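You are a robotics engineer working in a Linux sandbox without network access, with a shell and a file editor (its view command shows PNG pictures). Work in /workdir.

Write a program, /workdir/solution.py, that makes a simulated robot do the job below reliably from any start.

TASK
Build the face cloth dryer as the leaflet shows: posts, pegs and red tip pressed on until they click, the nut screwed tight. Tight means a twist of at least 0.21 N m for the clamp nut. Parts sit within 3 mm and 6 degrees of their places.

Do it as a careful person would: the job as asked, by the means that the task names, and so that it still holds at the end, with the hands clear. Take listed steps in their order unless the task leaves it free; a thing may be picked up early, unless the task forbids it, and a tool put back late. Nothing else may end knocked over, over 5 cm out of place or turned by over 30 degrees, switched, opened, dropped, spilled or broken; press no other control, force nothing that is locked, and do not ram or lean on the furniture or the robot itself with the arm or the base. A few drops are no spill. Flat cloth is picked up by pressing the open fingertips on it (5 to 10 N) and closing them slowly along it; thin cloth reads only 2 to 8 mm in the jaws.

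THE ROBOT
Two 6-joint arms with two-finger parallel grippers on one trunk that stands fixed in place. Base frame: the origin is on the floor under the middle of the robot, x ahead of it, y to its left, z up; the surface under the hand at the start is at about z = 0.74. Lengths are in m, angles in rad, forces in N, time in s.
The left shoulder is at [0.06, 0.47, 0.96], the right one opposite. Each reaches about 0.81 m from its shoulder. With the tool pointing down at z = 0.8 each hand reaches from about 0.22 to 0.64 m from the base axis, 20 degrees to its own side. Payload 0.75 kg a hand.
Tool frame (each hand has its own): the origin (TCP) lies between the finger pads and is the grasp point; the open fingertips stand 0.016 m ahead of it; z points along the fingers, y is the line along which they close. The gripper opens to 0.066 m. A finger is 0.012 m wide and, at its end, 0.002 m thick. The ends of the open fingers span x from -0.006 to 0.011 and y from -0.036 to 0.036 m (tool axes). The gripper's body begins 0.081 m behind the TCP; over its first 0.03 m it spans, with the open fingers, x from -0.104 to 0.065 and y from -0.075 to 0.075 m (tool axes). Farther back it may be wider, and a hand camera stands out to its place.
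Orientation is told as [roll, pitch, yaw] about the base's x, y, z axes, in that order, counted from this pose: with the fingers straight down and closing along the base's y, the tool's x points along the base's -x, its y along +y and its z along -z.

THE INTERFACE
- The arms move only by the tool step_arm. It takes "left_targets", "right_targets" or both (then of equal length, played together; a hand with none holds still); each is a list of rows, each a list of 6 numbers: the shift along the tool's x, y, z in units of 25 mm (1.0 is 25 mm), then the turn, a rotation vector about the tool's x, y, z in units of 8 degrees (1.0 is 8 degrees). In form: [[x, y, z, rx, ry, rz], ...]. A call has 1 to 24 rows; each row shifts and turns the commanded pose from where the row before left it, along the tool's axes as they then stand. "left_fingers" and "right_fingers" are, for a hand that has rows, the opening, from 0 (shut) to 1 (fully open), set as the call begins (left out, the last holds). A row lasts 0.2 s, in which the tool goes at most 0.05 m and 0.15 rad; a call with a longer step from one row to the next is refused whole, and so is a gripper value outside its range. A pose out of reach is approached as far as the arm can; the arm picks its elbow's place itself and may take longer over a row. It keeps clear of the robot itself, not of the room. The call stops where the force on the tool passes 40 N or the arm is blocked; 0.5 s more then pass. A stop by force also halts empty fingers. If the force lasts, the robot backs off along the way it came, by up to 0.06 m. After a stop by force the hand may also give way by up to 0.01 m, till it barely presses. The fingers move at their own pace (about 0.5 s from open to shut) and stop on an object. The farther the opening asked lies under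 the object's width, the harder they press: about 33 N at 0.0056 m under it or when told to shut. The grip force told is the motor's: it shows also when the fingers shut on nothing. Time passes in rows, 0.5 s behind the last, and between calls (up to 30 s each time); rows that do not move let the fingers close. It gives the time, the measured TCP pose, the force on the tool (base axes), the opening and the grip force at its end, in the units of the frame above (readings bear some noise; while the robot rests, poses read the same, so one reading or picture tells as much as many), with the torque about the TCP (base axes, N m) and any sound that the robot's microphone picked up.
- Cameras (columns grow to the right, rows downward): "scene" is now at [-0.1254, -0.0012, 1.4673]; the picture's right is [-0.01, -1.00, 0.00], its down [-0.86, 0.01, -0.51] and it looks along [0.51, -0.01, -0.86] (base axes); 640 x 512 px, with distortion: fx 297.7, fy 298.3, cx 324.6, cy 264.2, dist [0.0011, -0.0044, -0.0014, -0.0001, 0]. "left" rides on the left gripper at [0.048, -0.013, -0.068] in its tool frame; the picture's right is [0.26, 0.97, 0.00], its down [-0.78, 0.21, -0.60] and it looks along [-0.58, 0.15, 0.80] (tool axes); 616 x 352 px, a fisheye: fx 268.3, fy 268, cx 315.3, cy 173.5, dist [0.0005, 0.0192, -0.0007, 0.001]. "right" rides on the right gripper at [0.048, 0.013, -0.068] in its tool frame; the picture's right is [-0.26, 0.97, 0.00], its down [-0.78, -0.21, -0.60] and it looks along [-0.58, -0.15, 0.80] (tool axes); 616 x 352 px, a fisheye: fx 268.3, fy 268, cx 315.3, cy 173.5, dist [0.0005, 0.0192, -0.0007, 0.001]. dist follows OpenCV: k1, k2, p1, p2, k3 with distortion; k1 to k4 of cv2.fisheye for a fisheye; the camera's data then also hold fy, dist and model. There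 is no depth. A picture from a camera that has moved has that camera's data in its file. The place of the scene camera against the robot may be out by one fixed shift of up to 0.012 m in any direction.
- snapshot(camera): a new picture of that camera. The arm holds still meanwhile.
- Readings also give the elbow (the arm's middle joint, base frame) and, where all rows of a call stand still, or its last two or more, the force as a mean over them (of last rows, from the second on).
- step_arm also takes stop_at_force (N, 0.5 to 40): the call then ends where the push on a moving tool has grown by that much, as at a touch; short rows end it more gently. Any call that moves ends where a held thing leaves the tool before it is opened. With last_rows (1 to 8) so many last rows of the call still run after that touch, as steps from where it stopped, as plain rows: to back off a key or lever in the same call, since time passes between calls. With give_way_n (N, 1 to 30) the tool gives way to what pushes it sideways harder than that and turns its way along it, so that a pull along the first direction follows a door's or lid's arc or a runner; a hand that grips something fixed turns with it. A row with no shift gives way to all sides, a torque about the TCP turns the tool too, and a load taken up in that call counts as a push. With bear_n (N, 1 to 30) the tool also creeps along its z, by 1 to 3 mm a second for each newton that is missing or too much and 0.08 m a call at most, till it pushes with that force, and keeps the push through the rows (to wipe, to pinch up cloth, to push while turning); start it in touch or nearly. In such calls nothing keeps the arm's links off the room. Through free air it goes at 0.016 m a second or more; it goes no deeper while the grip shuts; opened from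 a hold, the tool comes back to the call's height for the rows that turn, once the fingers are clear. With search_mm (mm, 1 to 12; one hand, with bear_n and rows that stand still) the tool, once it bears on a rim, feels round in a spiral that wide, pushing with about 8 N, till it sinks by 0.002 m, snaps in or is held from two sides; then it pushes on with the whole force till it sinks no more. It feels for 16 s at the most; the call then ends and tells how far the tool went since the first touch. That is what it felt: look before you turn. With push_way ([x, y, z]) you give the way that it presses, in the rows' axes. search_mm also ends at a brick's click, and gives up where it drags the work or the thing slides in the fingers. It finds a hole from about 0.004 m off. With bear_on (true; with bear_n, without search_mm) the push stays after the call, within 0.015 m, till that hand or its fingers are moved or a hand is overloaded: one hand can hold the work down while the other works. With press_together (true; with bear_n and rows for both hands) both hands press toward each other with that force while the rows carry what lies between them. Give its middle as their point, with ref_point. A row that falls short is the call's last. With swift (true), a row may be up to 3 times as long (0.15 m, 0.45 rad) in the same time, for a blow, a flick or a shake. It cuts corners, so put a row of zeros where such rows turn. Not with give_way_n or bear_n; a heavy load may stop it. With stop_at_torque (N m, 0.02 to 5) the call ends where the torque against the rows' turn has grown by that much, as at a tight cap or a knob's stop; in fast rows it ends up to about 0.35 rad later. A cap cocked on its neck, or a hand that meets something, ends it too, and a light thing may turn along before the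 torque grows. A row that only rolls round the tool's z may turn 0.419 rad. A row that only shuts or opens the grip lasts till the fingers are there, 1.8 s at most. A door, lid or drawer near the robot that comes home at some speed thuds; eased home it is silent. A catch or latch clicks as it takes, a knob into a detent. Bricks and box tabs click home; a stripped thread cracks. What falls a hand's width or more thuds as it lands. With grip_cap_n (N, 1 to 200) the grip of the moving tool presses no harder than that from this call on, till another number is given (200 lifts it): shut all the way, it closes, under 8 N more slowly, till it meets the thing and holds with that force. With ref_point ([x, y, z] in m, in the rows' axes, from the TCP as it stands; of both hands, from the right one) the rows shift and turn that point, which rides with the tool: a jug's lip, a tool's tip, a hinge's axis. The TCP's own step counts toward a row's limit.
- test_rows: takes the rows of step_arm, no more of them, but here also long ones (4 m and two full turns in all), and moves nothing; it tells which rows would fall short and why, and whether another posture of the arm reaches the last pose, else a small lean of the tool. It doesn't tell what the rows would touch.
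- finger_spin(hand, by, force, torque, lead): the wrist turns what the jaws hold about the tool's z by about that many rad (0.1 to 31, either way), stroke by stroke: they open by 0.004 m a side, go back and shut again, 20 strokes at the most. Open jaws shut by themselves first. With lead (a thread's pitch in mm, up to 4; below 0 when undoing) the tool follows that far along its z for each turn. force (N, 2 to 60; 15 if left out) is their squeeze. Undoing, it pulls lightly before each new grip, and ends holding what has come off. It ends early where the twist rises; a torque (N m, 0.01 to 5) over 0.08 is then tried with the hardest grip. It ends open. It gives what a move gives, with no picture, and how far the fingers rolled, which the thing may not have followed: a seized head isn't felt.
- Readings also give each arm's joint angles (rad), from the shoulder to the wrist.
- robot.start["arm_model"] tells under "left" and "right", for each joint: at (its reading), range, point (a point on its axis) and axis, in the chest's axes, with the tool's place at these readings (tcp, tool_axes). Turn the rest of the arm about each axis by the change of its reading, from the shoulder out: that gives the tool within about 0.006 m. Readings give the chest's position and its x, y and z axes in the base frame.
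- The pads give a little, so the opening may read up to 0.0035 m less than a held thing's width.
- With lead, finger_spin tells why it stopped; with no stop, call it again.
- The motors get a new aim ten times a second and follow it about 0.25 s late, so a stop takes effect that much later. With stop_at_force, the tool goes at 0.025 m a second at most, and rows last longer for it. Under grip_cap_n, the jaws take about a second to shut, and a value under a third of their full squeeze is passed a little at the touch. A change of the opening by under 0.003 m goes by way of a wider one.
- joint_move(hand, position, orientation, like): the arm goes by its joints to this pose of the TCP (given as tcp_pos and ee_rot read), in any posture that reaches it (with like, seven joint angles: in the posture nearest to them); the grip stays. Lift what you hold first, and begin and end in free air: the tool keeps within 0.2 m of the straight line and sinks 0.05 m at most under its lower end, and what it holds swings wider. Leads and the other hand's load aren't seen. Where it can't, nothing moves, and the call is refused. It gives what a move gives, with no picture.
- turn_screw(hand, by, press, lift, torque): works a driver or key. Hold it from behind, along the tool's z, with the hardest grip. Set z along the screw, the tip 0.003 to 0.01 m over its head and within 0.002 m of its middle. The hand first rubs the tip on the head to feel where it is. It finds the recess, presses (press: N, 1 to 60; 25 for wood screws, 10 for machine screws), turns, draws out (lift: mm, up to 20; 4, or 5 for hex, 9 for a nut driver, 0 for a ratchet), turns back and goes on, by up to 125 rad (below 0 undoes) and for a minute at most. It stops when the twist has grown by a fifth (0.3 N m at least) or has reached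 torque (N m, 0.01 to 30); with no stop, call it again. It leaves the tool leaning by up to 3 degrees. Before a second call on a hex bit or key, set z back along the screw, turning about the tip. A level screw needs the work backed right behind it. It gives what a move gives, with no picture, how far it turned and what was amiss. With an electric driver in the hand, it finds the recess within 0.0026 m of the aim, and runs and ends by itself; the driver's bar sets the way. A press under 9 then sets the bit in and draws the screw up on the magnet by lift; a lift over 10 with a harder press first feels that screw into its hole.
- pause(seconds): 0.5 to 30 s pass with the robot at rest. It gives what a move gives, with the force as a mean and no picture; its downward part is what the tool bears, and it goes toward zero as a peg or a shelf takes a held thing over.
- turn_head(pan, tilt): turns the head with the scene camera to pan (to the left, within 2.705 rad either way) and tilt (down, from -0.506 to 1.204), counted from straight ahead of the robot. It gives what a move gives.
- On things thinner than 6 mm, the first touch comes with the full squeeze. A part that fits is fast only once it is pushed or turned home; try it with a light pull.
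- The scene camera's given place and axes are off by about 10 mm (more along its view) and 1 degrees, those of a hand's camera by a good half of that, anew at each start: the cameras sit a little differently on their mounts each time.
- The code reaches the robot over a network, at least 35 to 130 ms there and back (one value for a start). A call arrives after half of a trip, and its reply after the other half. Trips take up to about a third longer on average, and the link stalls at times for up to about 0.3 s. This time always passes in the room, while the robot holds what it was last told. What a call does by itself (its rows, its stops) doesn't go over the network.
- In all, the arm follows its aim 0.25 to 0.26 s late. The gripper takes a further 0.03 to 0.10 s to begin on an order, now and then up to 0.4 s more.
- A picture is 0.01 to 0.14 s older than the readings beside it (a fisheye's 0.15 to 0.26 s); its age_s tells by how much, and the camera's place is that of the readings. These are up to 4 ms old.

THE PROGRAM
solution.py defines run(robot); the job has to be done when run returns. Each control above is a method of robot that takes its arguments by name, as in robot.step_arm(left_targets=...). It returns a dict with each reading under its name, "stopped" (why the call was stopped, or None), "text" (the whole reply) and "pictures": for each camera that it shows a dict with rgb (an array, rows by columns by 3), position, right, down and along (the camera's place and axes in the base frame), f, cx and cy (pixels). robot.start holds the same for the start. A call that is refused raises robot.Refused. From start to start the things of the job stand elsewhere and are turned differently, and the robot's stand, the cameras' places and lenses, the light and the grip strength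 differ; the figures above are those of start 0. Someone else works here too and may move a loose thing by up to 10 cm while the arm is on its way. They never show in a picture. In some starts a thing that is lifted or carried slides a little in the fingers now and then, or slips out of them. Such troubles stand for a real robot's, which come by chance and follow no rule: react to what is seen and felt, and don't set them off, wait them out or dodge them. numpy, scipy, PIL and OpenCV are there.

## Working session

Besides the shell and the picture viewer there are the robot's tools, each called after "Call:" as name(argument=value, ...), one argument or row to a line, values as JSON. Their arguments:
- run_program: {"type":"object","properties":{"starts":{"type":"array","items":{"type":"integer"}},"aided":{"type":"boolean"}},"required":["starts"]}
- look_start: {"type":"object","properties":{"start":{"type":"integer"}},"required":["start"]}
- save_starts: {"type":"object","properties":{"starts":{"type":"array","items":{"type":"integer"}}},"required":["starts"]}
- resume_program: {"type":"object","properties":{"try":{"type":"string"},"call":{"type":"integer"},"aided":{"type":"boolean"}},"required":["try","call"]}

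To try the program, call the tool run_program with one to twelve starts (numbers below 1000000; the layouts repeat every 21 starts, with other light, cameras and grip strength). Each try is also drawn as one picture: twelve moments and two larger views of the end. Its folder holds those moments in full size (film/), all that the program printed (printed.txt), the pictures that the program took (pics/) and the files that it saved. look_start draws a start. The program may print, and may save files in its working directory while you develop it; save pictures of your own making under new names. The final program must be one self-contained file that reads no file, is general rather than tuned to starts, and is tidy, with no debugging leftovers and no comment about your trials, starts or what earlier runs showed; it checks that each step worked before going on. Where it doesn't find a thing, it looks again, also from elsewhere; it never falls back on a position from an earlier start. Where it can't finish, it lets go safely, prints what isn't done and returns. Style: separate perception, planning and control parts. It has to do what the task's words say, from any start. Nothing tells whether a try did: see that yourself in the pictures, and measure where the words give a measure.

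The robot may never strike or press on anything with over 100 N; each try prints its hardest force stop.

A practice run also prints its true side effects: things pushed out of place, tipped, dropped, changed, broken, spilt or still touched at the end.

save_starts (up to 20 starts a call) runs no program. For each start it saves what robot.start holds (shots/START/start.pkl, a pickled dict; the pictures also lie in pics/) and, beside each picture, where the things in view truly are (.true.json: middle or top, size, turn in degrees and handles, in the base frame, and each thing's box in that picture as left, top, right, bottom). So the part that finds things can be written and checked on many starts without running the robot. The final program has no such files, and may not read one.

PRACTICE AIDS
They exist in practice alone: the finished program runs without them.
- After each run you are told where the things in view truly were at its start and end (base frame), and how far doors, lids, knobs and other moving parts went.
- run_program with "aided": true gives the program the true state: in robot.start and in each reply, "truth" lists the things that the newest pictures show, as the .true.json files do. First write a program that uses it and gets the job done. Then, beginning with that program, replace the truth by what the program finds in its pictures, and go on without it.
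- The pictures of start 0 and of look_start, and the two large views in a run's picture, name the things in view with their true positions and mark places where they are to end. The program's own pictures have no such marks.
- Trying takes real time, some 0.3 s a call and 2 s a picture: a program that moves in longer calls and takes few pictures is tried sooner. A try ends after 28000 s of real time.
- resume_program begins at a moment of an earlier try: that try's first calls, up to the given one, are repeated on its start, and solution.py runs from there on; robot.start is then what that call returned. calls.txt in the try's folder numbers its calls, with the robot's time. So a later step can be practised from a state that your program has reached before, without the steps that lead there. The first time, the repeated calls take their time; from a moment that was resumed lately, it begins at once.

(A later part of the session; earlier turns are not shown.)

```bash
cd /workdir; cat src/a_geometry.py src/b_kinematics.py src/c_shapes.py
```

```text
from functools import cached_property
from itertools import product

import cv2
import numpy as np
from scipy.linalg import block_diag
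from scipy.ndimage import binary_dilation
from scipy.sparse.csgraph import dijkstra
from scipy.spatial import ConvexHull, cKDTree
from scipy.spatial.transform import Rotation
from scipy.stats import theilslopes

MM = 1e-3
DEG = np.pi / 180
EX, EY, EZ = np.eye(3)


# ======================================================================
# Geometry: rigid frames are 4 x 4 matrices
# ======================================================================

def unit(v):
    v = np.asarray(v, float)
    return v / np.maximum(np.linalg.norm(v, axis=-1, keepdims=True), 1e-12)


def rot(vector):
    """The rotation matrix of a rotation vector."""
    return cv2.Rodrigues(np.asarray(vector, float))[0]


def rotvec(R):
    """The rotation vector of a rotation matrix."""
    axis = np.array([R[2, 1] - R[1, 2], R[0, 2] - R[2, 0], R[1, 0] - R[0, 1]]) / 2
    sine, cosine = np.linalg.norm(axis), (np.trace(R) - 1) / 2
    if sine < 1e-6:
        return axis if cosine > 0 else cv2.Rodrigues(np.ascontiguousarray(R))[0].ravel()
    return axis / sine * np.arctan2(sine, cosine)


def rx(a):
    c, s = np.cos(a), np.sin(a)
    return np.array([[1, 0, 0], [0, c, -s], [0, s, c]])


def ry(a):
    c, s = np.cos(a), np.sin(a)
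    return np.array([[c, 0, s], [0, 1, 0], [-s, 0, c]])


def rz(a):
    c, s = np.cos(a), np.sin(a)
    return np.array([[c, -s, 0], [s, c, 0], [0, 0, 1]])


def frame(R=None, p=None):
    T = np.eye(4)
    if R is not None:
        T[:3, :3] = R
    if p is not None:
        T[:3, 3] = p
    return T


def shift(x=0.0, y=0.0, z=0.0):
    return frame(p=(x, y, z))


def inv(T):
    return frame(T[:3, :3].T, -T[:3, :3].T @ T[:3, 3])


def apply(T, points):
    return np.asarray(points) @ T[:3, :3].T + T[:3, 3]


def apply_each(frames, point):
    return frames[:, :3, :3] @ point + frames[:, :3, 3]


def nudge(T, twist):
    """T shifted by twist[:3] and turned about its own origin by twist[3:], in outer axes."""
    return frame(rot(twist[3:]) @ T[:3, :3], T[:3, 3] + twist[:3])


def offset(A, B):
    """The twist that nudges B onto A."""
    return np.concatenate([A[:3, 3] - B[:3, 3], rotvec(A[:3, :3] @ B[:3, :3].T)])


def raised(T, height):
    return shift(z=height) @ T


def wrap(angle, period=2 * np.pi):
    return (angle + period / 2) % period - period / 2


def heading(v):
    return np.arctan2(v[1], v[0])


def angle_between(a, b):
    return np.arccos(np.clip(unit(a) @ unit(b), -1, 1))


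def turn_onto(a, b):
    """The least rotation that takes direction a onto direction b."""
    axis = np.cross(a, b)
    if np.linalg.norm(axis) < 1e-9:
        axis = np.cross(a, np.eye(3)[np.argmin(np.abs(a))])
    return rot(unit(axis) * angle_between(a, b))


def regular(corners, radius, phase=0.0):
    a = phase + 2 * np.pi * np.arange(corners) / corners
    return radius * np.stack([np.cos(a), np.sin(a)], 1)


def hexagon(across_flats):
    """A hexagon with a flat facing +x."""
    return regular(6, across_flats / np.sqrt(3), np.pi / 6)


def rectangle(x0, x1, y0, y1):
    return np.array([[x0, y0], [x1, y0], [x1, y1], [x0, y1]], float)


def thinned(points, spacing):
    """The points in their order, without those that lie too near an earlier one."""
    tree, free = cKDTree(points), np.ones(len(points), bool)
    kept = []
    for i in range(len(points)):
        if free[i]:
            kept.append(i)
            free[tree.query_ball_point(points[i], spacing)] = False
    return points[kept]


class Shape:
    """A rigid body as convex solids and as samples along its edges. It is built in mm."""

    def __init__(self, spacing=1.5, symmetry=1, spine=None):
        """symmetry: how many turns about its z look alike, 0 if round. spine: a frame along its main bar."""
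        self.spacing, self.symmetry, self.spine = spacing, symmetry, spine
        self.corners = []
        self.planes = []
        self._samples = []

    def _add(self, at, centre, tangent, first, second, fillet, kind):
        """kind: 0 an edge between two faces, 1 a hole's rim, 2 and 3 the flanks of a cylinder."""
        centre = np.atleast_2d(centre)
        R = at[:3, :3]
        columns = [apply(at, centre) * MM]
        columns += [np.broadcast_to(v, centre.shape) @ R.T for v in (tangent, first, second)]
        columns += [np.full((len(centre), 1), value) for value in (fillet * MM, kind)]
        self._samples.append(np.hstack(columns))

    def _count(self, length):
        return max(2, int(round(length / self.spacing)))

    def edge(self, a, b, first, second, fillet=0.0, kind=0, at=np.eye(4)):
        a, b, first, second = np.array(a, float), np.array(b, float), unit(first), unit(second)
        n = self._count(np.linalg.norm(b - a))
        along = (np.arange(n)[:, None] + 0.75) / (n + 0.5)
        inward = fillet * (first + second) / (1 + first @ second)
        self._add(at, a + along * (b - a) - inward, unit(b - a), first, second, fillet, kind)

    def solid(self, corners, at=np.eye(4)):
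        corners = apply(at, corners) * MM
        self.corners.append(corners)
        box = np.c_[np.vstack([np.eye(3), -np.eye(3)]), np.r_[-corners.max(0), corners.min(0)]]
        self.planes.append(np.unique(np.vstack([ConvexHull(corners).equations, box]).round(7) + 0.0, axis=0))

    def loft(self, sections, fillet=0.0, rims=(-1, 1), at=np.eye(4)):
        """A bar through level convex anticlockwise polygons, each with its z, from the bottom up."""
        rings = [np.c_[polygon, np.full(len(polygon), z)] for z, polygon in sections]
        sides = [unit(np.cross(np.roll(a, -1, 0) - a, b - a)) for a, b in zip(rings, rings[1:])]
        for a, b, faces in zip(rings, rings[1:], sides):
            for i in range(len(a) if b[0, 2] - a[0, 2] > 3 else 0):
                self.edge(a[i], b[i], faces[i - 1], faces[i], fillet, at=at)
            self.solid(np.vstack([a, b]), at)
        ends = [np.tile(way * EZ, (len(rings[0]), 1)) if way in rims else faces for way, faces in ((-1, sides[0]), (1, sides[-1]))]
        for ring, below, above in zip(rings, ends[:1] + sides, sides + ends[1:]):
            for i in range(len(ring) if below[0] @ above[0] < 0.95 else 0):
                self.edge(ring[i - 1], ring[i], below[i - 1], above[i - 1], fillet, at=at)

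    def prism(self, polygon, z0, z1, fillet=0.0, at=np.eye(4)):
        self.loft([(z0, polygon), (z1, polygon)], fillet, at=at)

    def spigot(self, outline, root, end, lead_in, taper, fillet=0.0):
        """A bar from its root to a tapered end; outline gives its polygon for an inset."""
        way = int(np.sign(end - root))
        self.loft([(root, outline(0)), (end - way * lead_in, outline(0)), (end, outline(taper))][::way], fillet, (way,))

    def block(self, x0, x1, y0, y1, z0, z1):
        self.solid([[*p, z] for p in rectangle(x0, x1, y0, y1) for z in (z0, z1)])

    def circle(self, radius, z, way, fillet=0.0, hole=False, at=np.eye(4)):
        n = max(12, self._count(2 * np.pi * radius))
        out = np.c_[regular(n, 1.0), np.zeros(n)]
        centre = out * (radius - fillet) + EZ * (z - way * fillet)
        self._add(at, centre, np.cross(EZ, out), way * EZ, -out if hole else out, fillet, int(hole))

    def cylinder(self, radius, z0, z1, fillet=0.0, rims=(-1, 1), filled=True, at=np.eye(4)):
        for way in rims:
            self.circle(radius, z1 if way > 0 else z0, way, fillet, at=at)
        n = self._count(z1 - z0)
        axis = EZ * (z0 + (z1 - z0) * (np.arange(n)[:, None] + 0.75) / (n + 0.5))
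        for kind in (2, 3):
            self._add(at, axis, EZ, EX, EX, radius, kind)
        if filled:
            ring = regular(16 if radius < 20 else 28, radius)
            self.solid([[*p, z] for p in ring for z in (z0, z1)], at)

    def opening(self, polygon, z, way=1, at=np.eye(4)):
        """The rim of a polygonal hole in a level face."""
        for a, b in zip(polygon, np.roll(polygon, -1, 0)):
            self.edge([*a, z], [*b, z], way * EZ, [a[1] - b[1], b[0] - a[0], 0], kind=1, at=at)

    def done(self):
        rows = np.vstack(self._samples)
        self.centre, self.tangent, self.first, self.second = (rows[:, i:i + 3] for i in (0, 3, 6, 9))
        self.fillet, self.kind = rows[:, 12], rows[:, 13].astype(int)
        every = np.vstack(self.corners)
        self.low, self.high = every.min(0), every.max(0)
        self.middle = (self.low + self.high) / 2
        self.radius = np.linalg.norm(every - self.middle, axis=1).max()
        self.all_planes = np.vstack(self.planes)
        self.starts = np.cumsum([0] + [len(p) for p in self.planes[:-1]])
        return self

    def skins(self, spacing):
        """For each solid, points about this far apart all over its surface."""
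        skins = []
        for corners, planes in zip(self.corners, self.planes):
            points = []
            for a, b, c in corners[ConvexHull(corners).simplices]:
                n = int(max(np.linalg.norm([b - a, c - b, a - c], axis=1)) / spacing * 2) + 1
                u, v = np.array([(i, j) for i in range(n + 1) for j in range(n + 1 - i)]).T / n
                points.append(a + u[:, None] * (b - a) + v[:, None] * (c - a))
            points = np.vstack(points)
            on_faces = (points @ planes[:, :3].T + planes[:, 3] > -1e-6).sum(1)
            skins.append(thinned(points[np.argsort(-on_faces, kind="stable")], 0.8 * spacing))
        return skins

    @cached_property
    def coarse_skins(self):
        return self.skins(max(3 * MM, self.radius / 7))

    @cached_property
    def probes(self):
        """Points just inside the shape and points well outside it, counted from its middle."""
        rng = np.random.default_rng(0)
        inner = []
        for skin in self.skins(max(2 * MM, self.radius / 20)):
            towards = skin.mean(0) - skin
            skin = skin + unit(towards) * np.minimum(1.5 * MM, np.linalg.norm(towards, axis=1, keepdims=True))
            inner.append(skin[rng.permutation(len(skin))[:max(2, int(2.5 * len(skin) ** 0.5 / len(self.corners) ** 0.3))]])
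        gap = 3.5 * MM + self.radius / 20
        around = rng.uniform(self.low - 2 * gap, self.high + 2 * gap, (4000, 3))
        shell = around[np.abs(self.distance(around) - gap) < 1 * MM][:40]
        return np.vstack(inner) - self.middle, shell - self.middle

    @cached_property
    def rests(self):
        """Rotations in which it may rest: upright first, then on the widest faces of its hull."""
        hull = ConvexHull(np.vstack(self.corners))
        a, b, c = hull.points[hull.simplices].transpose(1, 0, 2)
        downs = [-EZ]
        for i in np.argsort(-np.linalg.norm(np.cross(b - a, c - a), axis=1)):
            if len(downs) < 8 and all(angle_between(hull.equations[i, :3], down) > 0.45 for down in downs):
                downs.append(hull.equations[i, :3])
        return np.array([turn_onto(down, -EZ) for down in downs])

    @cached_property
    def turn_scale(self):
        """For each axis, the turn that moves the far corners by one metre."""
        half = (self.high - self.low) / 2
        return 1 / np.sqrt((half ** 2).sum() - half ** 2)

    @cached_property
    def least_shadow(self):
        x, y, z = np.sort(self.high - self.low)
        return min(x * y, ConvexHull(np.vstack(self.corners)).volume / z * 2)

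    @cached_property
    def copies(self):
        """The turns about its z that leave it looking the same."""
        count = self.symmetry or 24
        return np.array([frame(rz(2 * np.pi * k / count)) for k in range(count)])

    @cached_property
    def lookalikes(self):
        """Changes of pose, none at first, that leave most of its outline where it is."""
        if self.spine is not None:
            return [self.spine @ frame(rz(k * np.pi / 4) @ rx(flip)) @ inv(self.spine) for flip in (0, np.pi) for k in range(8)]
        return [frame(rz(k * np.pi / 9)) for k in range(3 if self.symmetry == 6 else 1)]

    def differs(self, A, B):
        """Whether two poses put the shape in clearly different places."""
        if np.linalg.norm(apply(A, self.middle) - apply(B, self.middle)) > 5 * MM:
            return True
        return (np.linalg.norm(offset(A, B)[3:]) if self.symmetry == 1 else angle_between(A[:3, 2], B[:3, 2])) > 0.4

    def hides(self, points, eye, margin=-0.25 * MM):
        """Which points the solids, grown by the margin, hide from the eye."""
        normals, depth = self.all_planes[:, :3], self.all_planes[:, 3] - margin
        at_point, at_eye = points @ normals.T + depth, normals @ eye + depth
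        slope = at_eye - at_point
        crossing = -at_point / np.where(np.abs(slope) < 1e-12, 1e-12, slope)
        enter = np.maximum.reduceat(np.where(slope < 0, crossing, 0.0), self.starts, axis=1)
        leave = np.minimum.reduceat(np.where(slope >= 0, crossing, 1.0), self.starts, axis=1)
        return (np.maximum(enter, 0) < np.minimum(leave, 1)).any(1)

    def distance(self, points):
        """A lower bound of each point's distance from the solids; below 0 inside."""
        result = np.full(len(points), np.inf)
        for planes in self.planes:
            np.minimum(result, (planes[:, :3] @ points.T + planes[:, 3:]).max(0), out=result)
        return result

    def edges_from(self, eye):
        """All samples as seen from the eye: points, outward ways, and which are seen, on the outline."""
        sight = unit(eye - self.centre)
        faces_a = np.einsum("ij,ij->i", self.first, sight)
        faces_b = np.einsum("ij,ij->i", self.second, sight)
        across = unit(np.cross(self.tangent, sight))
        between = unit(self.first + self.second)
        flank, rim = self.kind >= 2, self.kind == 1
        side = np.where(flank, 5 - 2 * self.kind, np.sign(np.einsum("ij,ij->i", across, between)))
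        outline = flank | ((faces_a > 0) != (faces_b > 0))
        seen = np.where(rim, faces_a > 0.08, flank | (faces_a > 0) | (faces_b > 0))
        outward = np.where((outline & ~rim)[:, None], across * side[:, None], between)
        points = self.centre + outward * self.fillet[:, None]
        return points, np.where(rim[:, None], self.second, outward), seen, outline & ~rim


# ======================================================================
# Kinematics of one arm
# ======================================================================

def _turns(axis, angles):
    """Rotations about a coordinate axis (1 is y, 2 is z), one for each angle."""
    i, j = ((2, 0), (0, 1))[axis - 1]
    R = np.zeros((len(angles), 3, 3))
    R[:, axis, axis] = 1
    R[:, i, i] = R[:, j, j] = np.cos(angles)
    R[:, j, i] = np.sin(angles)
    R[:, i, j] = -R[:, j, i]
    return R


class Chain:
    """Waist, shoulder, elbow, forearm roll, wrist pitch and wrist roll."""

    UPPER = np.array([0.05955, 0.0, 0.3])
    FORE, HAND = 0.2997, 0.1995
    LOW = np.array([-3.05, -1.81, 0.035, -3.05, -1.83, -3.05])
    HIGH = np.array([3.05, 1.22, 3.10, 3.05, 2.19, 3.05])

    def __init__(self, shoulder):
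        self.shoulder = np.array(shoulder, float)

    def links(self, q):
        """Elbows, wrists and tool frames for rows of joint angles."""
        q = np.atleast_2d(q)
        R = _turns(2, q[:, 0]) @ _turns(1, q[:, 1])
        elbow = self.shoulder + R @ self.UPPER
        R = R @ _turns(1, q[:, 2])
        wrist = elbow + R[:, :, 2] * self.FORE
        T = np.tile(np.eye(4), (len(q), 1, 1))
        T[:, :3, :3] = R @ _turns(2, q[:, 3]) @ _turns(1, q[:, 4]) @ _turns(2, q[:, 5])
        T[:, :3, 3] = wrist + T[:, :3, 2] * self.HAND
        return elbow, wrist, T

    def tool(self, q):
        return self.links(q)[2][0]

    def jacobian(self, q):
        """How the tool's twist, in base axes, follows the joints."""
        elbow, wrist, T = (x[0] for x in self.links(q))
        side, fore = rz(q[0])[:, 1], unit(wrist - elbow)
        axes = np.array([EZ, side, side, fore, rot(fore * q[3]) @ side, T[:3, 2]])
        pivots = np.array([self.shoulder, self.shoulder, elbow, wrist, wrist, wrist])
        return np.vstack([np.cross(axes, T[:3, 3] - pivots).T, axes.T])

    def solve(self, T):
        """Both wrist postures for each tool frame, (n, 2, 6); not a number where out of reach."""
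        T = np.reshape(T, (-1, 4, 4))
        way = T[:, :3, 3] - T[:, :3, 2] * self.HAND - self.shoulder
        upper, crook = np.linalg.norm(self.UPPER), np.arctan2(self.UPPER[0], self.UPPER[2])
        cosine = ((way ** 2).sum(1) - upper ** 2 - self.FORE ** 2) / (2 * upper * self.FORE)
        bend = np.where(np.abs(cosine) < 1, np.arccos(np.clip(cosine, -1, 1)), np.nan)
        waist = np.arctan2(way[:, 1], way[:, 0])
        lean = np.arctan2(np.hypot(way[:, 0], way[:, 1]), way[:, 2]) - crook
        lean = lean - np.arctan2(self.FORE * np.sin(bend), upper + self.FORE * np.cos(bend))
        M = (_turns(2, waist) @ _turns(1, lean + bend + crook)).transpose(0, 2, 1) @ T[:, :3, :3]
        postures = [[waist, lean, bend + crook, np.arctan2(s * M[:, 1, 2], s * M[:, 0, 2]),
                     s * np.arccos(np.clip(M[:, 2, 2], -1, 1)), np.arctan2(s * M[:, 2, 1], -s * M[:, 2, 0])]
                    for s in (1, -1)]
        return np.array(postures).transpose(2, 0, 1)

    def nearest(self, T, q):
        """For each tool frame the posture nearest to its q, unwrapped; limits are not heeded."""
        steps = wrap(self.solve(T) - np.reshape(q, (-1, 1, 6)))
        first = np.abs(steps[:, 0]).sum(1, keepdims=True) <= np.abs(steps[:, 1]).sum(1, keepdims=True)
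        return (q + np.where(first, steps[:, 0], steps[:, 1])).reshape(np.shape(T)[:-2] + (6,))


# ======================================================================
# Shapes of the parts, of their trays and of the gripper (in mm)
# ======================================================================

def foot_shape(thick=8.7, dome=12, boss=14.87, hole=14.15):
    s = Shape(1.5, symmetry=6)
    s.cylinder(boss, dome, 36, 0.3)
    s.opening(hexagon(hole), 36)
    s.solid([[*p, z] for radius, z in ((85, 0), (85, thick), (22, dome)) for p in regular(28, radius)])
    s.spacing = 4
    s.cylinder(85, 0, thick, 0.5, filled=False)
    return s.done()


def dish_shape(wall=2.7, floor=5.6, collar=20.2, hole=15.5):
    s = Shape(2, symmetry=0)
    s.cylinder(collar, floor, 18)
    s.circle(hole, 18, 1, hole=True)
    s.spacing = 4
    s.cylinder(70, 0, 18, filled=False)
    s.circle(70 - wall, 18, 1, hole=True)
    s.solid([[*p, z] for p in regular(28, 70) for z in (0, floor)])
    ring = regular(20, 1.0)
    for a, b in zip(ring, np.roll(ring, -1, 0)):
        s.solid([[*(p * r), z] for p in (a, b) for r in (70.9 - wall, 70) for z in (0, 18)])
    return s.done()


def coupler_shape(flange=4.8, body=13.5, hole=13.4, low=12.3):
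    s = Shape(1.2, symmetry=6)
    s.cylinder(18, 0, flange, 0.4)
    s.cylinder(body, flange, 38, 0.4)
    s.opening(hexagon(hole), 38)
    s.opening(hexagon(low), 0, -1)
    return s.done()


def hub_shape(face=20, boss=14, hole=14.3, out=28, long=11.25, wide=10.2):
    s = Shape(1.5, symmetry=6)
    s.cylinder(boss, face, 36)
    s.opening(hexagon(hole), 36)
    for k in range(6):
        s.opening(rectangle(out - long / 2, out + long / 2, -wide / 2, wide / 2), face, at=frame(rz(k * np.pi / 3)))
    s.spacing = 2.5
    s.cylinder(42, 0, face)
    return s.done()


def cover_shape(disc=2.7, cap=18.3, hole=4.5):
    s = Shape(1.5, symmetry=0)
    s.cylinder(cap, disc, 16)
    s.circle(hole, 16, 1, hole=True)
    s.spacing = 2.5
    s.cylinder(40, 0, disc)
    return s.done()


def nut_shape(r=15.5, h=13.2, hole=4.2, collar=9.75, under=3.6, sink=4.8):
    s = Shape(1.2, symmetry=0)
    s.cylinder(r, under, h)
    s.cylinder(collar, 0, under, rims=(-1,))
    s.circle(hole, h, 1, hole=True)
    s.circle(sink, 0, -1, hole=True)
    return s.done()


def tip_shape(r=8.5, h=15.4, f=0.2, sink=4.7):
    s = Shape(1.0, symmetry=0)
    s.cylinder(r, 0, h, f)
    s.circle(sink, 0, -1, hole=True)
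    return s.done()


def arm_shape(h=9.7, w=8.6, tw=9.75, tl=10.85, td=15.9, pr=3.3, ph=10.9, px=94.4, end=99.8, start=5.2, f=0.2, c=1.0, t=1.0, pf=0.7):
    s = Shape(1.2, spine=frame(ry(np.pi / 2), np.array([end - start, 0, h]) / 2 * MM))
    s.spigot(lambda inset: rectangle(inset - tl / 2, tl / 2 - inset, inset - tw / 2, tw / 2 - inset), 0, -td, c, t)
    s.cylinder(pr, h, h + ph, pf, rims=(1,), at=shift(px))
    s.spacing = 2.5
    s.prism(rectangle(-start, end, -w / 2, w / 2), 0, h, f)
    return s.done()


def peg_shape(xb=15.9, top=27.9, L=63.6, w=10.3, jo=4.5, ji=0.2, to=7.8, ti=5.1, mi=2.0, mo=6.15, ch=13.7, r=7.5, f=0.1, sink=3.9):
    s = Shape(1.3, spine=shift(xb * MM, 0, (top - L / 2) * MM))
    s.cylinder(r, 0, ch, f)
    s.circle(sink, 0, -1, hole=True)
    s.block(6, xb - 4, -3, 3, 2, ch - 2)
    s.spacing = 1.8
    for side in (1, -1):
        sections = ((top - L, ji, jo), (top - L / 2, mi, mo), (top, ti, to))
        s.loft([(z, rectangle(*sorted([side * a, side * b]), -w / 2, w / 2)) for z, a, b in sections], at=shift(xb))
    return s.done()


def short_post_shape(lb=22, lt=16, ab=14, at=12, body=19, c=1.5, t=1.5, L=133):
    s = Shape(1.5, symmetry=6)
    s.spigot(lambda inset: hexagon(ab - 2 * inset), lb, 0, c, t)
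    s.spigot(lambda inset: hexagon(at - 2 * inset), L - lt, L, c, t)
    s.spacing = 2.5
    s.prism(hexagon(body), lb, L - lt)
    return s.done()


def threaded_post_shape(lb=16, ab=13, zh=91.6, zt=126, af=14, r=3.9, body=19, c=1.4, t=1.4, L=162):
    s = Shape(1.5, symmetry=6)
    s.spigot(lambda inset: hexagon(ab - 2 * inset), lb, 0, c, t)
    s.spigot(lambda inset: hexagon(af - 2 * inset), zh, zt, c, t)
    s.cylinder(r, zt, L, 1, rims=(1,))
    s.spacing = 2.5
    s.prism(hexagon(body), lb, zh)
    return s.done()


def rack_shape():
    s = Shape(3)
    for k in range(6):
        for y in (0, -186):
            s.prism(rectangle(-9.85, 9.85, -9.85, 9.85), 0, 15, at=shift(52 * k, y))
            s.opening(rectangle(-5.7, 5.7, -5.7, 5.7), 15, at=shift(52 * k, y))
        s.prism(rectangle(-7.8, 7.8, -2.8, 2.8), 0, 15, at=shift(52 * k, -85))
    s.spacing = 5
    s.prism(rectangle(-29, 288, -243.8, 23.9), -8, 0)
    return s.done()


def board_shape(x0=114, x1=205, y0=234.3, y1=34.8, half=11.8, high=15):
    s = Shape(3)
    for y in (0, -60):
        s.prism(rectangle(-half, half, -half, half), 0, high, at=shift(0, y))
    s.spacing = 5
    s.prism(rectangle(-x0, x1, -y0, y1), -8, 0)
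    return s.done()


def leaflet_shape(half=210.5, high=260, ridge=148, deep=175):
    """A card folded like a tent, with the middle of its front's lower edge at the origin."""
    s = Shape(6)
    s.prism(np.array([[0, 0], [deep, 0], [ridge, high]]), -half, half, at=frame(rx(np.pi / 2)))
    return s.done()


def slab_shape(*bounds):
    s = Shape(10)
    s.prism(rectangle(*bounds[:4]), *bounds[4:])
    return s.done()


def palm_shape():
    """All of the gripper behind the fingers: rail, camera, body and motor."""
    s = Shape(10)
    s.prism(rectangle(-30, 22, -77, 77), -100, -73)
    s.block(20, 62, -23, 23, -93, -68)
    s.block(-40, 30, -32, 32, -200, -100)
    s.block(-115, -36, -24, 24, -142, -95)
    return s.done()


def finger_shape(zt=16.6, a0=-1.6, a1=8.3, a2=0.07, a3=1.4, d0=-19.2, d1=17.6, d2=5, d3=22.8):
    """The finger on the tool's +y side, with its tip's inner face at y = 0."""
    s = Shape(1.0)
    s.loft([(-31, rectangle(d0, d1, d2, d3)), (zt, rectangle(a0, a1, a2, a3))], rims=(1,))
    s.solid([[x, y, z] for z, xs, ys in ((-31, (-19.3, 17), (5, 22.8)), (-55, (-28, 20), (7, 29)),
                                         (-73, (-25, 20), (5, 32))) for x in xs for y in ys])
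    bump = np.vstack([regular(12, 10.0) + [19, -48], [[17, -30]]])
    s.solid([[x, y, z] for x, z in bump for y in (6, 23 if z > -35 else 27.5)])
    return s.done()


FINGER = finger_shape()
FINGER_SKINS = FINGER.skins(3 * MM)
PALM = palm_shape()
LINK = slab_shape(-40, 40, -40, 40, -30, 330)


def finger_frames(opening):
    return shift(y=opening / 2), shift(y=-opening / 2) @ np.diag([1.0, -1, 1, 1])
```

```bash
cd /workdir; cat src/d_vision.py
```

```text
# ======================================================================
# Perception: cameras, pictures and the fitting of shapes to their edges
# ======================================================================

class Rig:
    """Where a camera truly is. A hand's rig also knows the errors of its arm's readings.

    Its errors: six joint offsets, a shift of the base, and a twist of the camera on its mount.
    """

    HAND_SIGMA = np.r_[np.array([.5, .5, .5, 1., 1.5, 6.]) * DEG, [1 * MM] * 3, [6 * MM] * 3, [1 * DEG] * 3]
    HEAD_SIGMA = np.r_[[1e-7] * 9, [10 * MM] * 3, [1 * DEG] * 3]

    def __init__(self, mount, chain=None):
        self.chain, self.nominal_mount = chain, mount
        self.errors = np.zeros(15)
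        self.sigma = self.HAND_SIGMA if chain else self.HEAD_SIGMA
        self.white = np.full(3, 150.0)

    @property
    def mount(self):
        return nudge(self.nominal_mount, self.errors[9:])

    def tool(self, joints_read):
        if not self.chain:
            return np.eye(4)
        return shift(*self.errors[6:9]) @ self.chain.tool(joints_read + self.errors[:6])

    def sensitivity(self, joints_read):
        """How the tool and the camera move with the errors: twists about the base's origin."""
        tool, camera = np.zeros((6, 15)), np.zeros((6, 15))
        T = self.tool(joints_read)
        if self.chain:
            tool[:, :6] = about_origin(T[:3, 3]) @ self.chain.jacobian(joints_read + self.errors[:6])
            tool[:3, 6:9] = np.eye(3)
        camera[:, 9:] = about_origin((T @ self.mount)[:3, 3]) @ np.kron(np.eye(2), T[:3, :3])
        return tool, tool + camera


def about_origin(point):
    """The matrix that restates a twist about this point as a twist about the origin."""
    M = np.eye(6)
    M[:3, 3:] = np.cross(np.eye(3), point)
    return M


def camera_frame(data):
    u, _, v = np.linalg.svd(np.c_[data["right"], data["down"], data["along"]])
    return frame(u @ v, data["position"])


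def ramp(x, zero, one):
    return np.clip((x - zero) / (one - zero), 0, 1)


class Picture:
    """A picture with its lens, its colours, and the parts of the robot that are in the way."""

    def __init__(self, data, rig, joints_read=None, opening=0.0, other_hands=()):
        self.rgb, self.rig, self.joints_read, self.opening = data["rgb"], rig, joints_read, opening
        self.focal = np.array([data["f"], data.get("fy", data["f"])])
        self.middle = np.array([data["cx"], data["cy"]])
        self.warp, self.fisheye = np.array(data["dist"]), data["model"] == "fisheye"
        self.size = np.array(self.rgb.shape[1::-1])
        self.other_hands = list(other_hands)
        self.jitter = np.zeros(6)
        self.luma_chroma = cv2.cvtColor(self.rgb.astype(np.float32), cv2.COLOR_RGB2YCrCb)
        self.refresh()

    def refresh(self):
        """Redo what depends on the rig: the colour maps and the mask of the hand's own fingers."""
        self._colours = {}
        self.in_lens = np.ones(self.rgb.shape[:2], bool)
        if self.fisheye:
            lit = np.argwhere(cv2.blur(self.rgb.max(2), (3, 3)) > 30)[::7, ::-1]
            v, u = np.indices(self.in_lens.shape)
            reach = min(np.linalg.norm(lit - self.middle, axis=1).max(initial=0), 1.15 * self.focal[0]) - 6
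            self.in_lens = np.hypot(u - self.middle[0], v - self.middle[1]) < reach
        self.in_lens[:3], self.in_lens[-3:], self.in_lens[:, :3], self.in_lens[:, -3:] = (False,) * 4
        self.clear = self.in_lens & ~self._fingers() if self.rig.chain else self.in_lens

    def _fingers(self):
        mask = np.zeros(self.rgb.shape[:2], np.uint8)
        for side in finger_frames(self.opening):
            for outline in FINGER_SKINS:
                seen = apply(inv(self.rig.mount) @ side, outline)
                pixels = self.pixels(seen[seen[:, 2] > 2 * MM])
                if len(pixels) > 2:
                    cv2.fillConvexPoly(mask, cv2.convexHull(pixels.round().astype(np.int32)), 1)
        return cv2.dilate(mask, np.ones((7, 7), np.uint8)) > 0

    @property
    def tool(self):
        return nudge(self.rig.tool(self.joints_read), self.jitter)

    @property
    def pose(self):
        return self.tool @ self.rig.mount

    def pixels(self, points):
        """Where points given in the camera's frame show."""
        k = self.warp
        if self.fisheye:
            r = np.maximum(np.hypot(points[:, 0], points[:, 1]), 1e-9)
            angle = np.minimum(np.arctan2(r, points[:, 2]), 1.6)
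            a2 = angle * angle
            flat = points[:, :2] * (angle * (1 + a2 * (k[0] + a2 * (k[1] + a2 * (k[2] + a2 * k[3])))) / r)[:, None]
        else:
            x = np.clip(points[:, :2] / np.maximum(points[:, 2:], 1e-6), -2, 2)
            r2, xy = (x * x).sum(1, keepdims=True), x[:, :1] * x[:, 1:]
            flat = x * (1 + r2 * (k[0] + r2 * (k[1] + r2 * k[4]))) + 2 * xy * k[2:4] + (r2 + 2 * x * x) * k[3:1:-1]
        return flat * self.focal + self.middle

    def project(self, points):
        return self.pixels(apply(inv(self.pose), points))

    def lookup(self, image, pixels):
        at = np.clip(pixels.round().astype(int), 0, self.size - 1)
        return image[at[..., 1], at[..., 0]]

    def colour(self, name):
        """How surely each pixel has this colour, from 0 to 1, against the table's own shade."""
        if name not in self._colours:
            level = (cv2.GaussianBlur(self.rgb.astype(np.float32), (0, 0), 0.6) + 4) / self.rig.white.astype(np.float32)
            red, blue = np.log(level[..., 0] / level[..., 1]), np.log(level[..., 2] / level[..., 1])
            light, plain = level.mean(2), ramp(np.hypot(red, blue), 0.4, 0.25)
            self._colours[name] = {
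                "teal": lambda: ramp(red, -0.15, -0.5) * ramp(blue, -0.7, -0.4) * ramp(level[..., 1], 0.08, 0.16),
                "yellow": lambda: ramp(blue + 1.5 * red, -0.15, -0.55) * ramp(red, -0.1, 0.05) * ramp(light, 0.1, 0.2),
                "red": lambda: ramp(red + 0.7 * np.minimum(blue, 0), 0.25, 0.6) * ramp(level[..., 0], 0.15, 0.3),
                "wood": lambda: ramp(red, 0.12, 0.28) * ramp(blue, -0.12, -0.3) * ramp(light, 0.08, 0.16),
                "white": lambda: ramp(red, 0.26, 0.18) * ramp(np.abs(blue), 0.35, 0.25) * np.maximum(
                    ramp(red, 0.02, 0.055) * ramp(light, 0.55, 0.72), ramp(light, 1.25, 1.4)),
                "dark": lambda: plain * ramp(light, 0.68, 0.52),
                "table": lambda: ramp(np.hypot(2 * red, blue), 0.16, 0.08) * ramp(light, 0.5, 0.65) * ramp(light, 1.4, 1.2),
            }[name]().astype(np.float32)
        return self._colours[name]

    def profiles(self, image, pixels, normals, steps):
        """The image along each normal, at these steps from its pixel."""
        total = 0
        for aside in (-0.8, 0.0, 0.8):
            at = (pixels + aside * normals[:, ::-1] * [1, -1])[:, None] + normals[:, None] * steps[None, :, None]
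            at = at.astype(np.float32)
            total = total + cv2.remap(image, at[..., 0], at[..., 1], cv2.INTER_LINEAR, borderMode=cv2.BORDER_REPLICATE)
        return total / 3

    def edge_nearness(self):
        """For eight directions of the normal: 1 on a clear edge of that direction, fading with distance."""
        smooth = cv2.GaussianBlur(self.luma_chroma, (0, 0), 0.6)
        du, dv = (cv2.Scharr(smooth, -1, *order, scale=1 / 32) for order in ((1, 0), (0, 1)))
        gain = 150 / self.rig.white.mean() / (smooth[..., 0] + 10)
        squares = np.array([(np.cos(a) * du + np.sin(a) * dv) ** 2 @ [1, 4, 4] * gain for a in np.arange(8) * np.pi / 8], np.float32)
        most, near = squares.max(0) + 1e-9, np.ones((3, 3), np.uint8)
        crest = ramp(10 * np.sqrt(most), 0.8, 4) * ramp(most / cv2.dilate(most, near), 0.4, 0.9)
        maps = np.where(self.clear, crest * (squares / most) ** 4, 0.3).astype(np.float32)
        for layer in maps:
            for _ in range(9):
                np.maximum(layer, 0.72 * cv2.dilate(layer, near), out=layer)
        return maps

    def find_edges(self, pixels, normals, reach):
        """The distance along each normal to a clear edge near by, and its weight."""
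        steps = np.arange(-reach - 1.5, reach + 1.51, 0.5)
        profile = self.profiles(self.luma_chroma, pixels, normals, steps)
        slope, steps = (profile[:, 3:] - profile[:, :-3]) / 1.5, (steps[3:] + steps[:-3]) / 2
        gain = 150 / self.rig.white.mean()
        strength = 10 * np.sqrt(gain * (slope ** 2 @ [1, 4, 4]) / (profile[:, 1:-2, 0] + 10))
        inner = strength[:, 1:-1]
        peak = (inner >= strength[:, :-2]) & (inner > strength[:, 2:])
        score = np.where(peak, np.sqrt(inner) * np.exp(-0.5 * (steps[1:-1] / (0.7 * reach)) ** 2), 0)
        row, best = np.arange(len(pixels)), score.argmax(1) + 1
        a, b, c = (strength[row, best + i] for i in (-1, 0, 1))
        found = steps[best] + 0.5 * np.clip(0.5 * (a - c) / np.minimum(a - 2 * b + c, -1e-6), -1, 1)
        return found, np.where(score.max(1) > 0, ramp(b, 1.5, 6.5), 0)

    def find_border(self, pixels, normals, reach, inside, outside, known):
        """The distance along each outward normal to where one map gives way to another, and its weight."""
        steps = np.arange(-reach - 3.0, reach + 3.1)
        valid = self.lookup(known, pixels[:, None] + normals[:, None] * steps[None, :, None])
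        within, beyond = (self.profiles(image, pixels, normals, steps) * valid for image in (inside, outside))
        within = (within[:, :-6] + within[:, 1:-5] + within[:, 2:-4]) / 3
        beyond = (beyond[:, 4:-2] + beyond[:, 5:-1] + beyond[:, 6:]) / 3
        steps, match = steps[3:-3], within * beyond
        row, best = np.arange(len(pixels)), (match * (1 - 0.5 * np.abs(steps) / reach)).argmax(1)
        return steps[best], ramp(match[row, best], 0.15, 0.6)


class Body:
    """A thing with a shape, a colour and a pose in the base frame."""

    def __init__(self, name, shape, colour=None, pose=None):
        self.name, self.shape, self.colour, self.pose = name, shape, colour, pose

    def moved(self, pose):
        return Body(self.name, self.shape, self.colour, pose)

    @property
    def middle(self):
        return apply(self.pose, self.shape.middle)


class Edges:
    """The samples of a shape's edges that one picture can show."""

    def __init__(self, picture, shape, pose, blockers=(), outline_only=False, known=None):
        camera = picture.pose
        eye, to_camera = apply(inv(pose), camera[:3, 3]), inv(camera) @ pose
        points, outward, seen, outline = shape.edges_from(eye)
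        keep = np.flatnonzero(seen & outline if outline_only else seen)
        local = apply(to_camera, points[keep])
        pixels, depth = picture.pixels(local), np.linalg.norm(local, axis=1)
        along = picture.pixels(local + 1e-4 * shape.tangent[keep] @ to_camera[:3, :3].T) - pixels
        out = picture.pixels(local + 1e-4 * outward[keep] @ to_camera[:3, :3].T) - pixels
        normals = unit(along[:, ::-1] * [1, -1])
        normals *= np.sign((normals * out).sum(1, keepdims=True) + 1e-12)
        good = np.linalg.norm(along, axis=1) > 0.25e-4 * picture.focal[0] / depth
        self.facing = int(good.sum())
        good &= picture.lookup(picture.clear if known is None else known, pixels)
        if good.any():
            good[good] = ~shape.hides(points[keep[good]], eye)
        world = apply(pose, points[keep])
        for other in blockers:
            if good.any():
                back = inv(other.pose)
                good[good] = ~other.shape.hides(apply(back, world[good]), apply(back, camera[:3, 3]), 0.3 * MM)
        self.index, self.outline = keep[good], outline[keep[good]]
        self.points, self.pixels, self.normals = world[good], pixels[good], normals[good]
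        moved = [picture.pixels(local[good] + 1e-5 * axis) for axis in camera[:3, :3]]
        self.motion = (np.stack(moved, 2) - self.pixels[..., None]) / 1e-5
        self.gradient = np.einsum("ij,ijk->ik", self.normals, self.motion)

    def __len__(self):
        return len(self.points)

    def response(self, pivot):
        """How far each sample moves along its normal, in pixels, for a twist about the pivot."""
        return np.c_[self.gradient, np.cross(self.points - pivot, self.gradient)]

    def shares(self, pivot):
        """Weights that add up to 1; samples that tell what few others tell weigh more."""
        effects = self.response(pivot) * np.repeat([2 * MM, 3 * DEG], 3)
        leverage = (effects @ np.linalg.inv(effects.T @ effects + 3 * np.eye(6)) * effects).sum(1)
        return 0.6 * leverage / leverage.sum() + 0.4 / len(self)


def in_the_way(picture, body, others):
    """Those of the other bodies that may hide some of this one."""
    eye = picture.pose[:3, 3]
    sight = body.middle - eye
    found = []
    for other in list(others) + picture.other_hands:
        if other is not body and other.pose is not None:
            share = np.clip((other.middle - eye) @ sight / (sight @ sight), 0, 1)
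            if np.linalg.norm(other.middle - eye - share * sight) < other.shape.radius + share * body.shape.radius:
                found.append(other)
    return found


def spread(millimetres, degrees, axes=np.eye(3)):
    """The covariance of a twist, from its spreads along and about these axes."""
    both = np.kron(np.eye(2), axes)
    sigma = np.r_[np.broadcast_to(millimetres, 3) * MM, np.broadcast_to(degrees, 3) * DEG]
    return both @ np.diag(sigma ** 2) @ both.T


def best_twist(picture, nearness, edges, body, doubt, rng):
    """Of the twists about the body's middle that the doubt allows, the one that best matches its edges."""
    motion = np.concatenate([edges.motion, np.cross((edges.points - body.middle)[:, None], edges.motion)], 2)
    direction = np.round(np.arctan2(*edges.normals.T[::-1]) / np.pi * 8).astype(int) % 8
    worth, stiffness = min(70, 0.7 * len(edges)) * edges.shares(body.middle), np.linalg.inv(doubt)
    tinted = body.colour in ("teal", "yellow", "red")
    tint = 0.3 + 0.7 * ramp(picture.colour(body.colour), 0.1, 0.5) if tinted else None
    inward = (-2 * edges.normals * edges.outline[:, None]).round().astype(int)

    def score(twists):
        at = edges.pixels + (twists @ motion.reshape(-1, 6).T).reshape(len(twists), -1, 2)
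        at = np.clip(at + 0.5, 2, picture.size - 3).astype(int)
        match = nearness[direction, at[..., 1], at[..., 0]]
        if tinted:
            match *= tint[at[..., 1] + inward[:, 1], at[..., 0] + inward[:, 0]]
        return match @ worth - 2 * np.sqrt(1 + (twists @ stiffness * twists).sum(1))

    effects = edges.response(body.middle)
    twists = rng.normal(size=(2500, 6)) @ np.linalg.cholesky(doubt).T * rng.uniform(0, 2, (2500, 1))
    scores = score(twists)
    for keep, pixels in ((200, 3), (140, 2.5), (100, 2), (70, 1.5), (50, 1), (35, 1), (25, 0.7), (15, 0.5)):
        scatter = np.linalg.inv(stiffness + effects.T @ effects / len(effects) / pixels ** 2)
        steps = rng.normal(size=(keep, 14, 6)) @ np.linalg.cholesky(scatter).T * rng.random((keep, 14, 1))
        steps[:, 0] = 0
        tried = twists[np.argsort(-scores)[:keep], None] + steps
        scores = score(tried.reshape(-1, 6)).reshape(keep, -1)
        twists, scores = tried[np.arange(keep), scores.argmax(1)], scores.max(1)
    return twists[scores.argmax()]


class Fit:
    """A joint least-squares fit of bodies, and if asked of the rigs, to the edges in some pictures.

    Each body comes with the covariance of its pose, about its middle. Each picture may be off its
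    rig's prediction by a small jitter, but for the anchor, in whose frame the result is then exact.
    """

    JITTER = np.array([0.3 * MM] * 3 + [0.1 * DEG] * 3)
    SAMPLES_WORTH = 60

    def __init__(self, pictures, doubts, others=(), rigs=(), anchor=None, steady=False, jitter=1):
        self.pictures, self.bodies, self.others, self.rigs = list(pictures), list(doubts), list(others), list(rigs)
        self.first_poses = [self._centred(body) for body in self.bodies]
        blocks = [np.linalg.inv(doubts[body]) for body in self.bodies]
        self.loose = [] if steady else [p for p in self.pictures if p is not anchor]
        blocks += [np.diag((jitter * self.JITTER) ** -2)] * len(self.loose)
        blocks += [np.diag(rig.sigma ** -2) for rig in self.rigs]
        ends = np.cumsum([len(block) for block in blocks])
        self.columns = {id(thing): np.arange(end - len(block), end)
                        for thing, block, end in zip(self.bodies + self.loose + self.rigs, blocks, ends)}
        self.prior = block_diag(*blocks)
        self.information = self.prior
        self.unmatched = []

    @staticmethod
    def _centred(body):
        return frame(body.pose[:3, :3], body.middle)

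    def _measure(self, picture, shape, pose, colour, reach, blockers, known=None):
        edges = Edges(picture, shape, pose, blockers, outline_only=colour is not None, known=known)
        if len(edges) < 6:
            return None
        if colour is None:
            found, weight = picture.find_edges(edges.pixels, edges.normals, reach)
        else:
            inside = picture.colour(colour)
            outside = picture.colour("table") if colour == "wood" else 1 - inside
            found, weight = picture.find_border(edges.pixels, edges.normals, reach, inside, outside,
                                                picture.clear if known is None else known)
        return edges, found, weight * min(1.0, self.SAMPLES_WORTH / len(edges))

    def _terms(self, reach, by_colour):
        """Per picture and body: the unknowns concerned, their effects, the offsets found, their weights."""
        for picture in self.pictures:
            rig_moves = picture.rig.sensitivity(picture.joints_read) if picture.rig in self.rigs else None
            for body in self.bodies:
                if (by_colour and body.colour is None) or (picture, body) in self.unmatched:
                    continue
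                blockers = in_the_way(picture, body, self.bodies + self.others)
                seen = self._measure(picture, body.shape, body.pose, body.colour if by_colour else None, reach, blockers)
                if seen:
                    edges, found, weight = seen
                    columns, effects = [self.columns[id(body)]], [edges.response(body.middle)]
                    if picture in self.loose:
                        columns.append(self.columns[id(picture)])
                        effects.append(-edges.response(picture.tool[:3, 3]))
                    if rig_moves:
                        columns.append(self.columns[id(picture.rig)])
                        effects.append(-edges.response(np.zeros(3)) @ rig_moves[1])
                    yield np.concatenate(columns), np.hstack(effects), found, weight
            if rig_moves and picture.rig.chain:
                yield from self._finger_terms(picture, rig_moves, reach, by_colour)

    def _finger_terms(self, picture, rig_moves, reach, by_colour):
        for side in finger_frames(picture.opening):
            seen = self._measure(picture, FINGER, picture.tool @ side, "dark" if by_colour else None,
                                 reach, (), picture.in_lens)
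            if seen:
                edges, found, weight = seen
                effects = edges.response(np.zeros(3)) @ (rig_moves[0] - rig_moves[1])
                yield self.columns[id(picture.rig)], effects, found, weight / len(self.pictures)

    def _step(self, reach, by_colour):
        terms = list(self._terms(reach, by_colour))
        drift = [offset(self._centred(body), first) for body, first in zip(self.bodies, self.first_poses)]
        drift = np.concatenate(drift + [p.jitter for p in self.loose] + [rig.errors for rig in self.rigs])
        step = np.zeros(len(drift))
        for scale in reach * np.array([0.7, 0.4, 0.3, 0.3]):
            self.information, pull = self.prior.copy(), -self.prior @ drift
            for columns, effects, found, weight in terms:
                misfit = (found - effects @ step[columns]) / scale
                weighted = effects.T * (weight / (1 + misfit ** 2) ** 2 / max(0.35 * reach, 0.4) ** 2)
                self.information[np.ix_(columns, columns)] += weighted @ effects
                pull[columns] += weighted @ found
            step = np.linalg.solve(self.information, pull)
        self._take(step)

    def _take(self, step):
        for body in self.bodies:
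            body.pose = nudge(self._centred(body), step[self.columns[id(body)]]) @ shift(*-body.shape.middle)
        for picture in self.loose:
            picture.jitter = picture.jitter + step[self.columns[id(picture)]]
        for rig in self.rigs:
            rig.errors = rig.errors + step[self.columns[id(rig)]]

    def lock_on(self, rng):
        """Match each body in each picture in turn, searching as widely as the earlier matches leave room."""
        self.unmatched = list(product(self.pictures, self.bodies))
        for picture in self.pictures:
            nearness = picture.edge_nearness()
            for body in self.bodies:
                self.unmatched.remove((picture, body))
                edges = Edges(picture, body.shape, body.pose, in_the_way(picture, body, self.bodies + self.others))
                if len(edges) < 12:
                    continue
                relative = np.zeros((6, len(self.prior)))
                relative[:, self.columns[id(body)]] = np.eye(6)
                if picture in self.loose:
                    relative[:, self.columns[id(picture)]] = -about_origin(picture.tool[:3, 3] - body.middle)
                gain = np.linalg.solve(self.information, relative.T)
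                doubt = relative @ gain
                twist = best_twist(picture, nearness, edges, body, doubt + spread(0.3, 0.3), rng)
                self._take(gain @ np.linalg.solve(doubt, twist))
                self.run((), (2, 1.5))
        return self

    def run(self, by_colour=(), by_edges=(3, 2, 1.5, 1.2)):
        """Steps with these reaches in pixels: first to the borders of colours, then to all edges."""
        for reach in by_colour:
            self._step(reach, True)
        for reach in by_edges:
            self._step(reach, False)
        return self

    def covariance(self, body):
        columns = self.columns[id(body)]
        return np.linalg.inv(self.information)[np.ix_(columns, columns)]


def support(pictures, body, others=()):
    """The share of a body's visible edges that the pictures confirm, and how many were visible."""
    confirmed = visible = 0
    for picture in pictures:
        edges = Edges(picture, body.shape, body.pose, in_the_way(picture, body, others))
        if len(edges):
            found, weight = picture.find_edges(edges.pixels, edges.normals, 1.5)
            weight = weight * (np.abs(found) < 0.8)
            if body.colour not in (None, "white", "wood"):
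                within = picture.lookup(picture.colour(body.colour), edges.pixels - 2 * edges.normals)
                weight = weight * np.where(edges.outline, ramp(within, 0.1, 0.4), 1)
            confirmed, visible = confirmed + weight @ edges.shares(body.middle) * len(edges), visible + len(edges)
    return confirmed / max(visible, 1), visible
```

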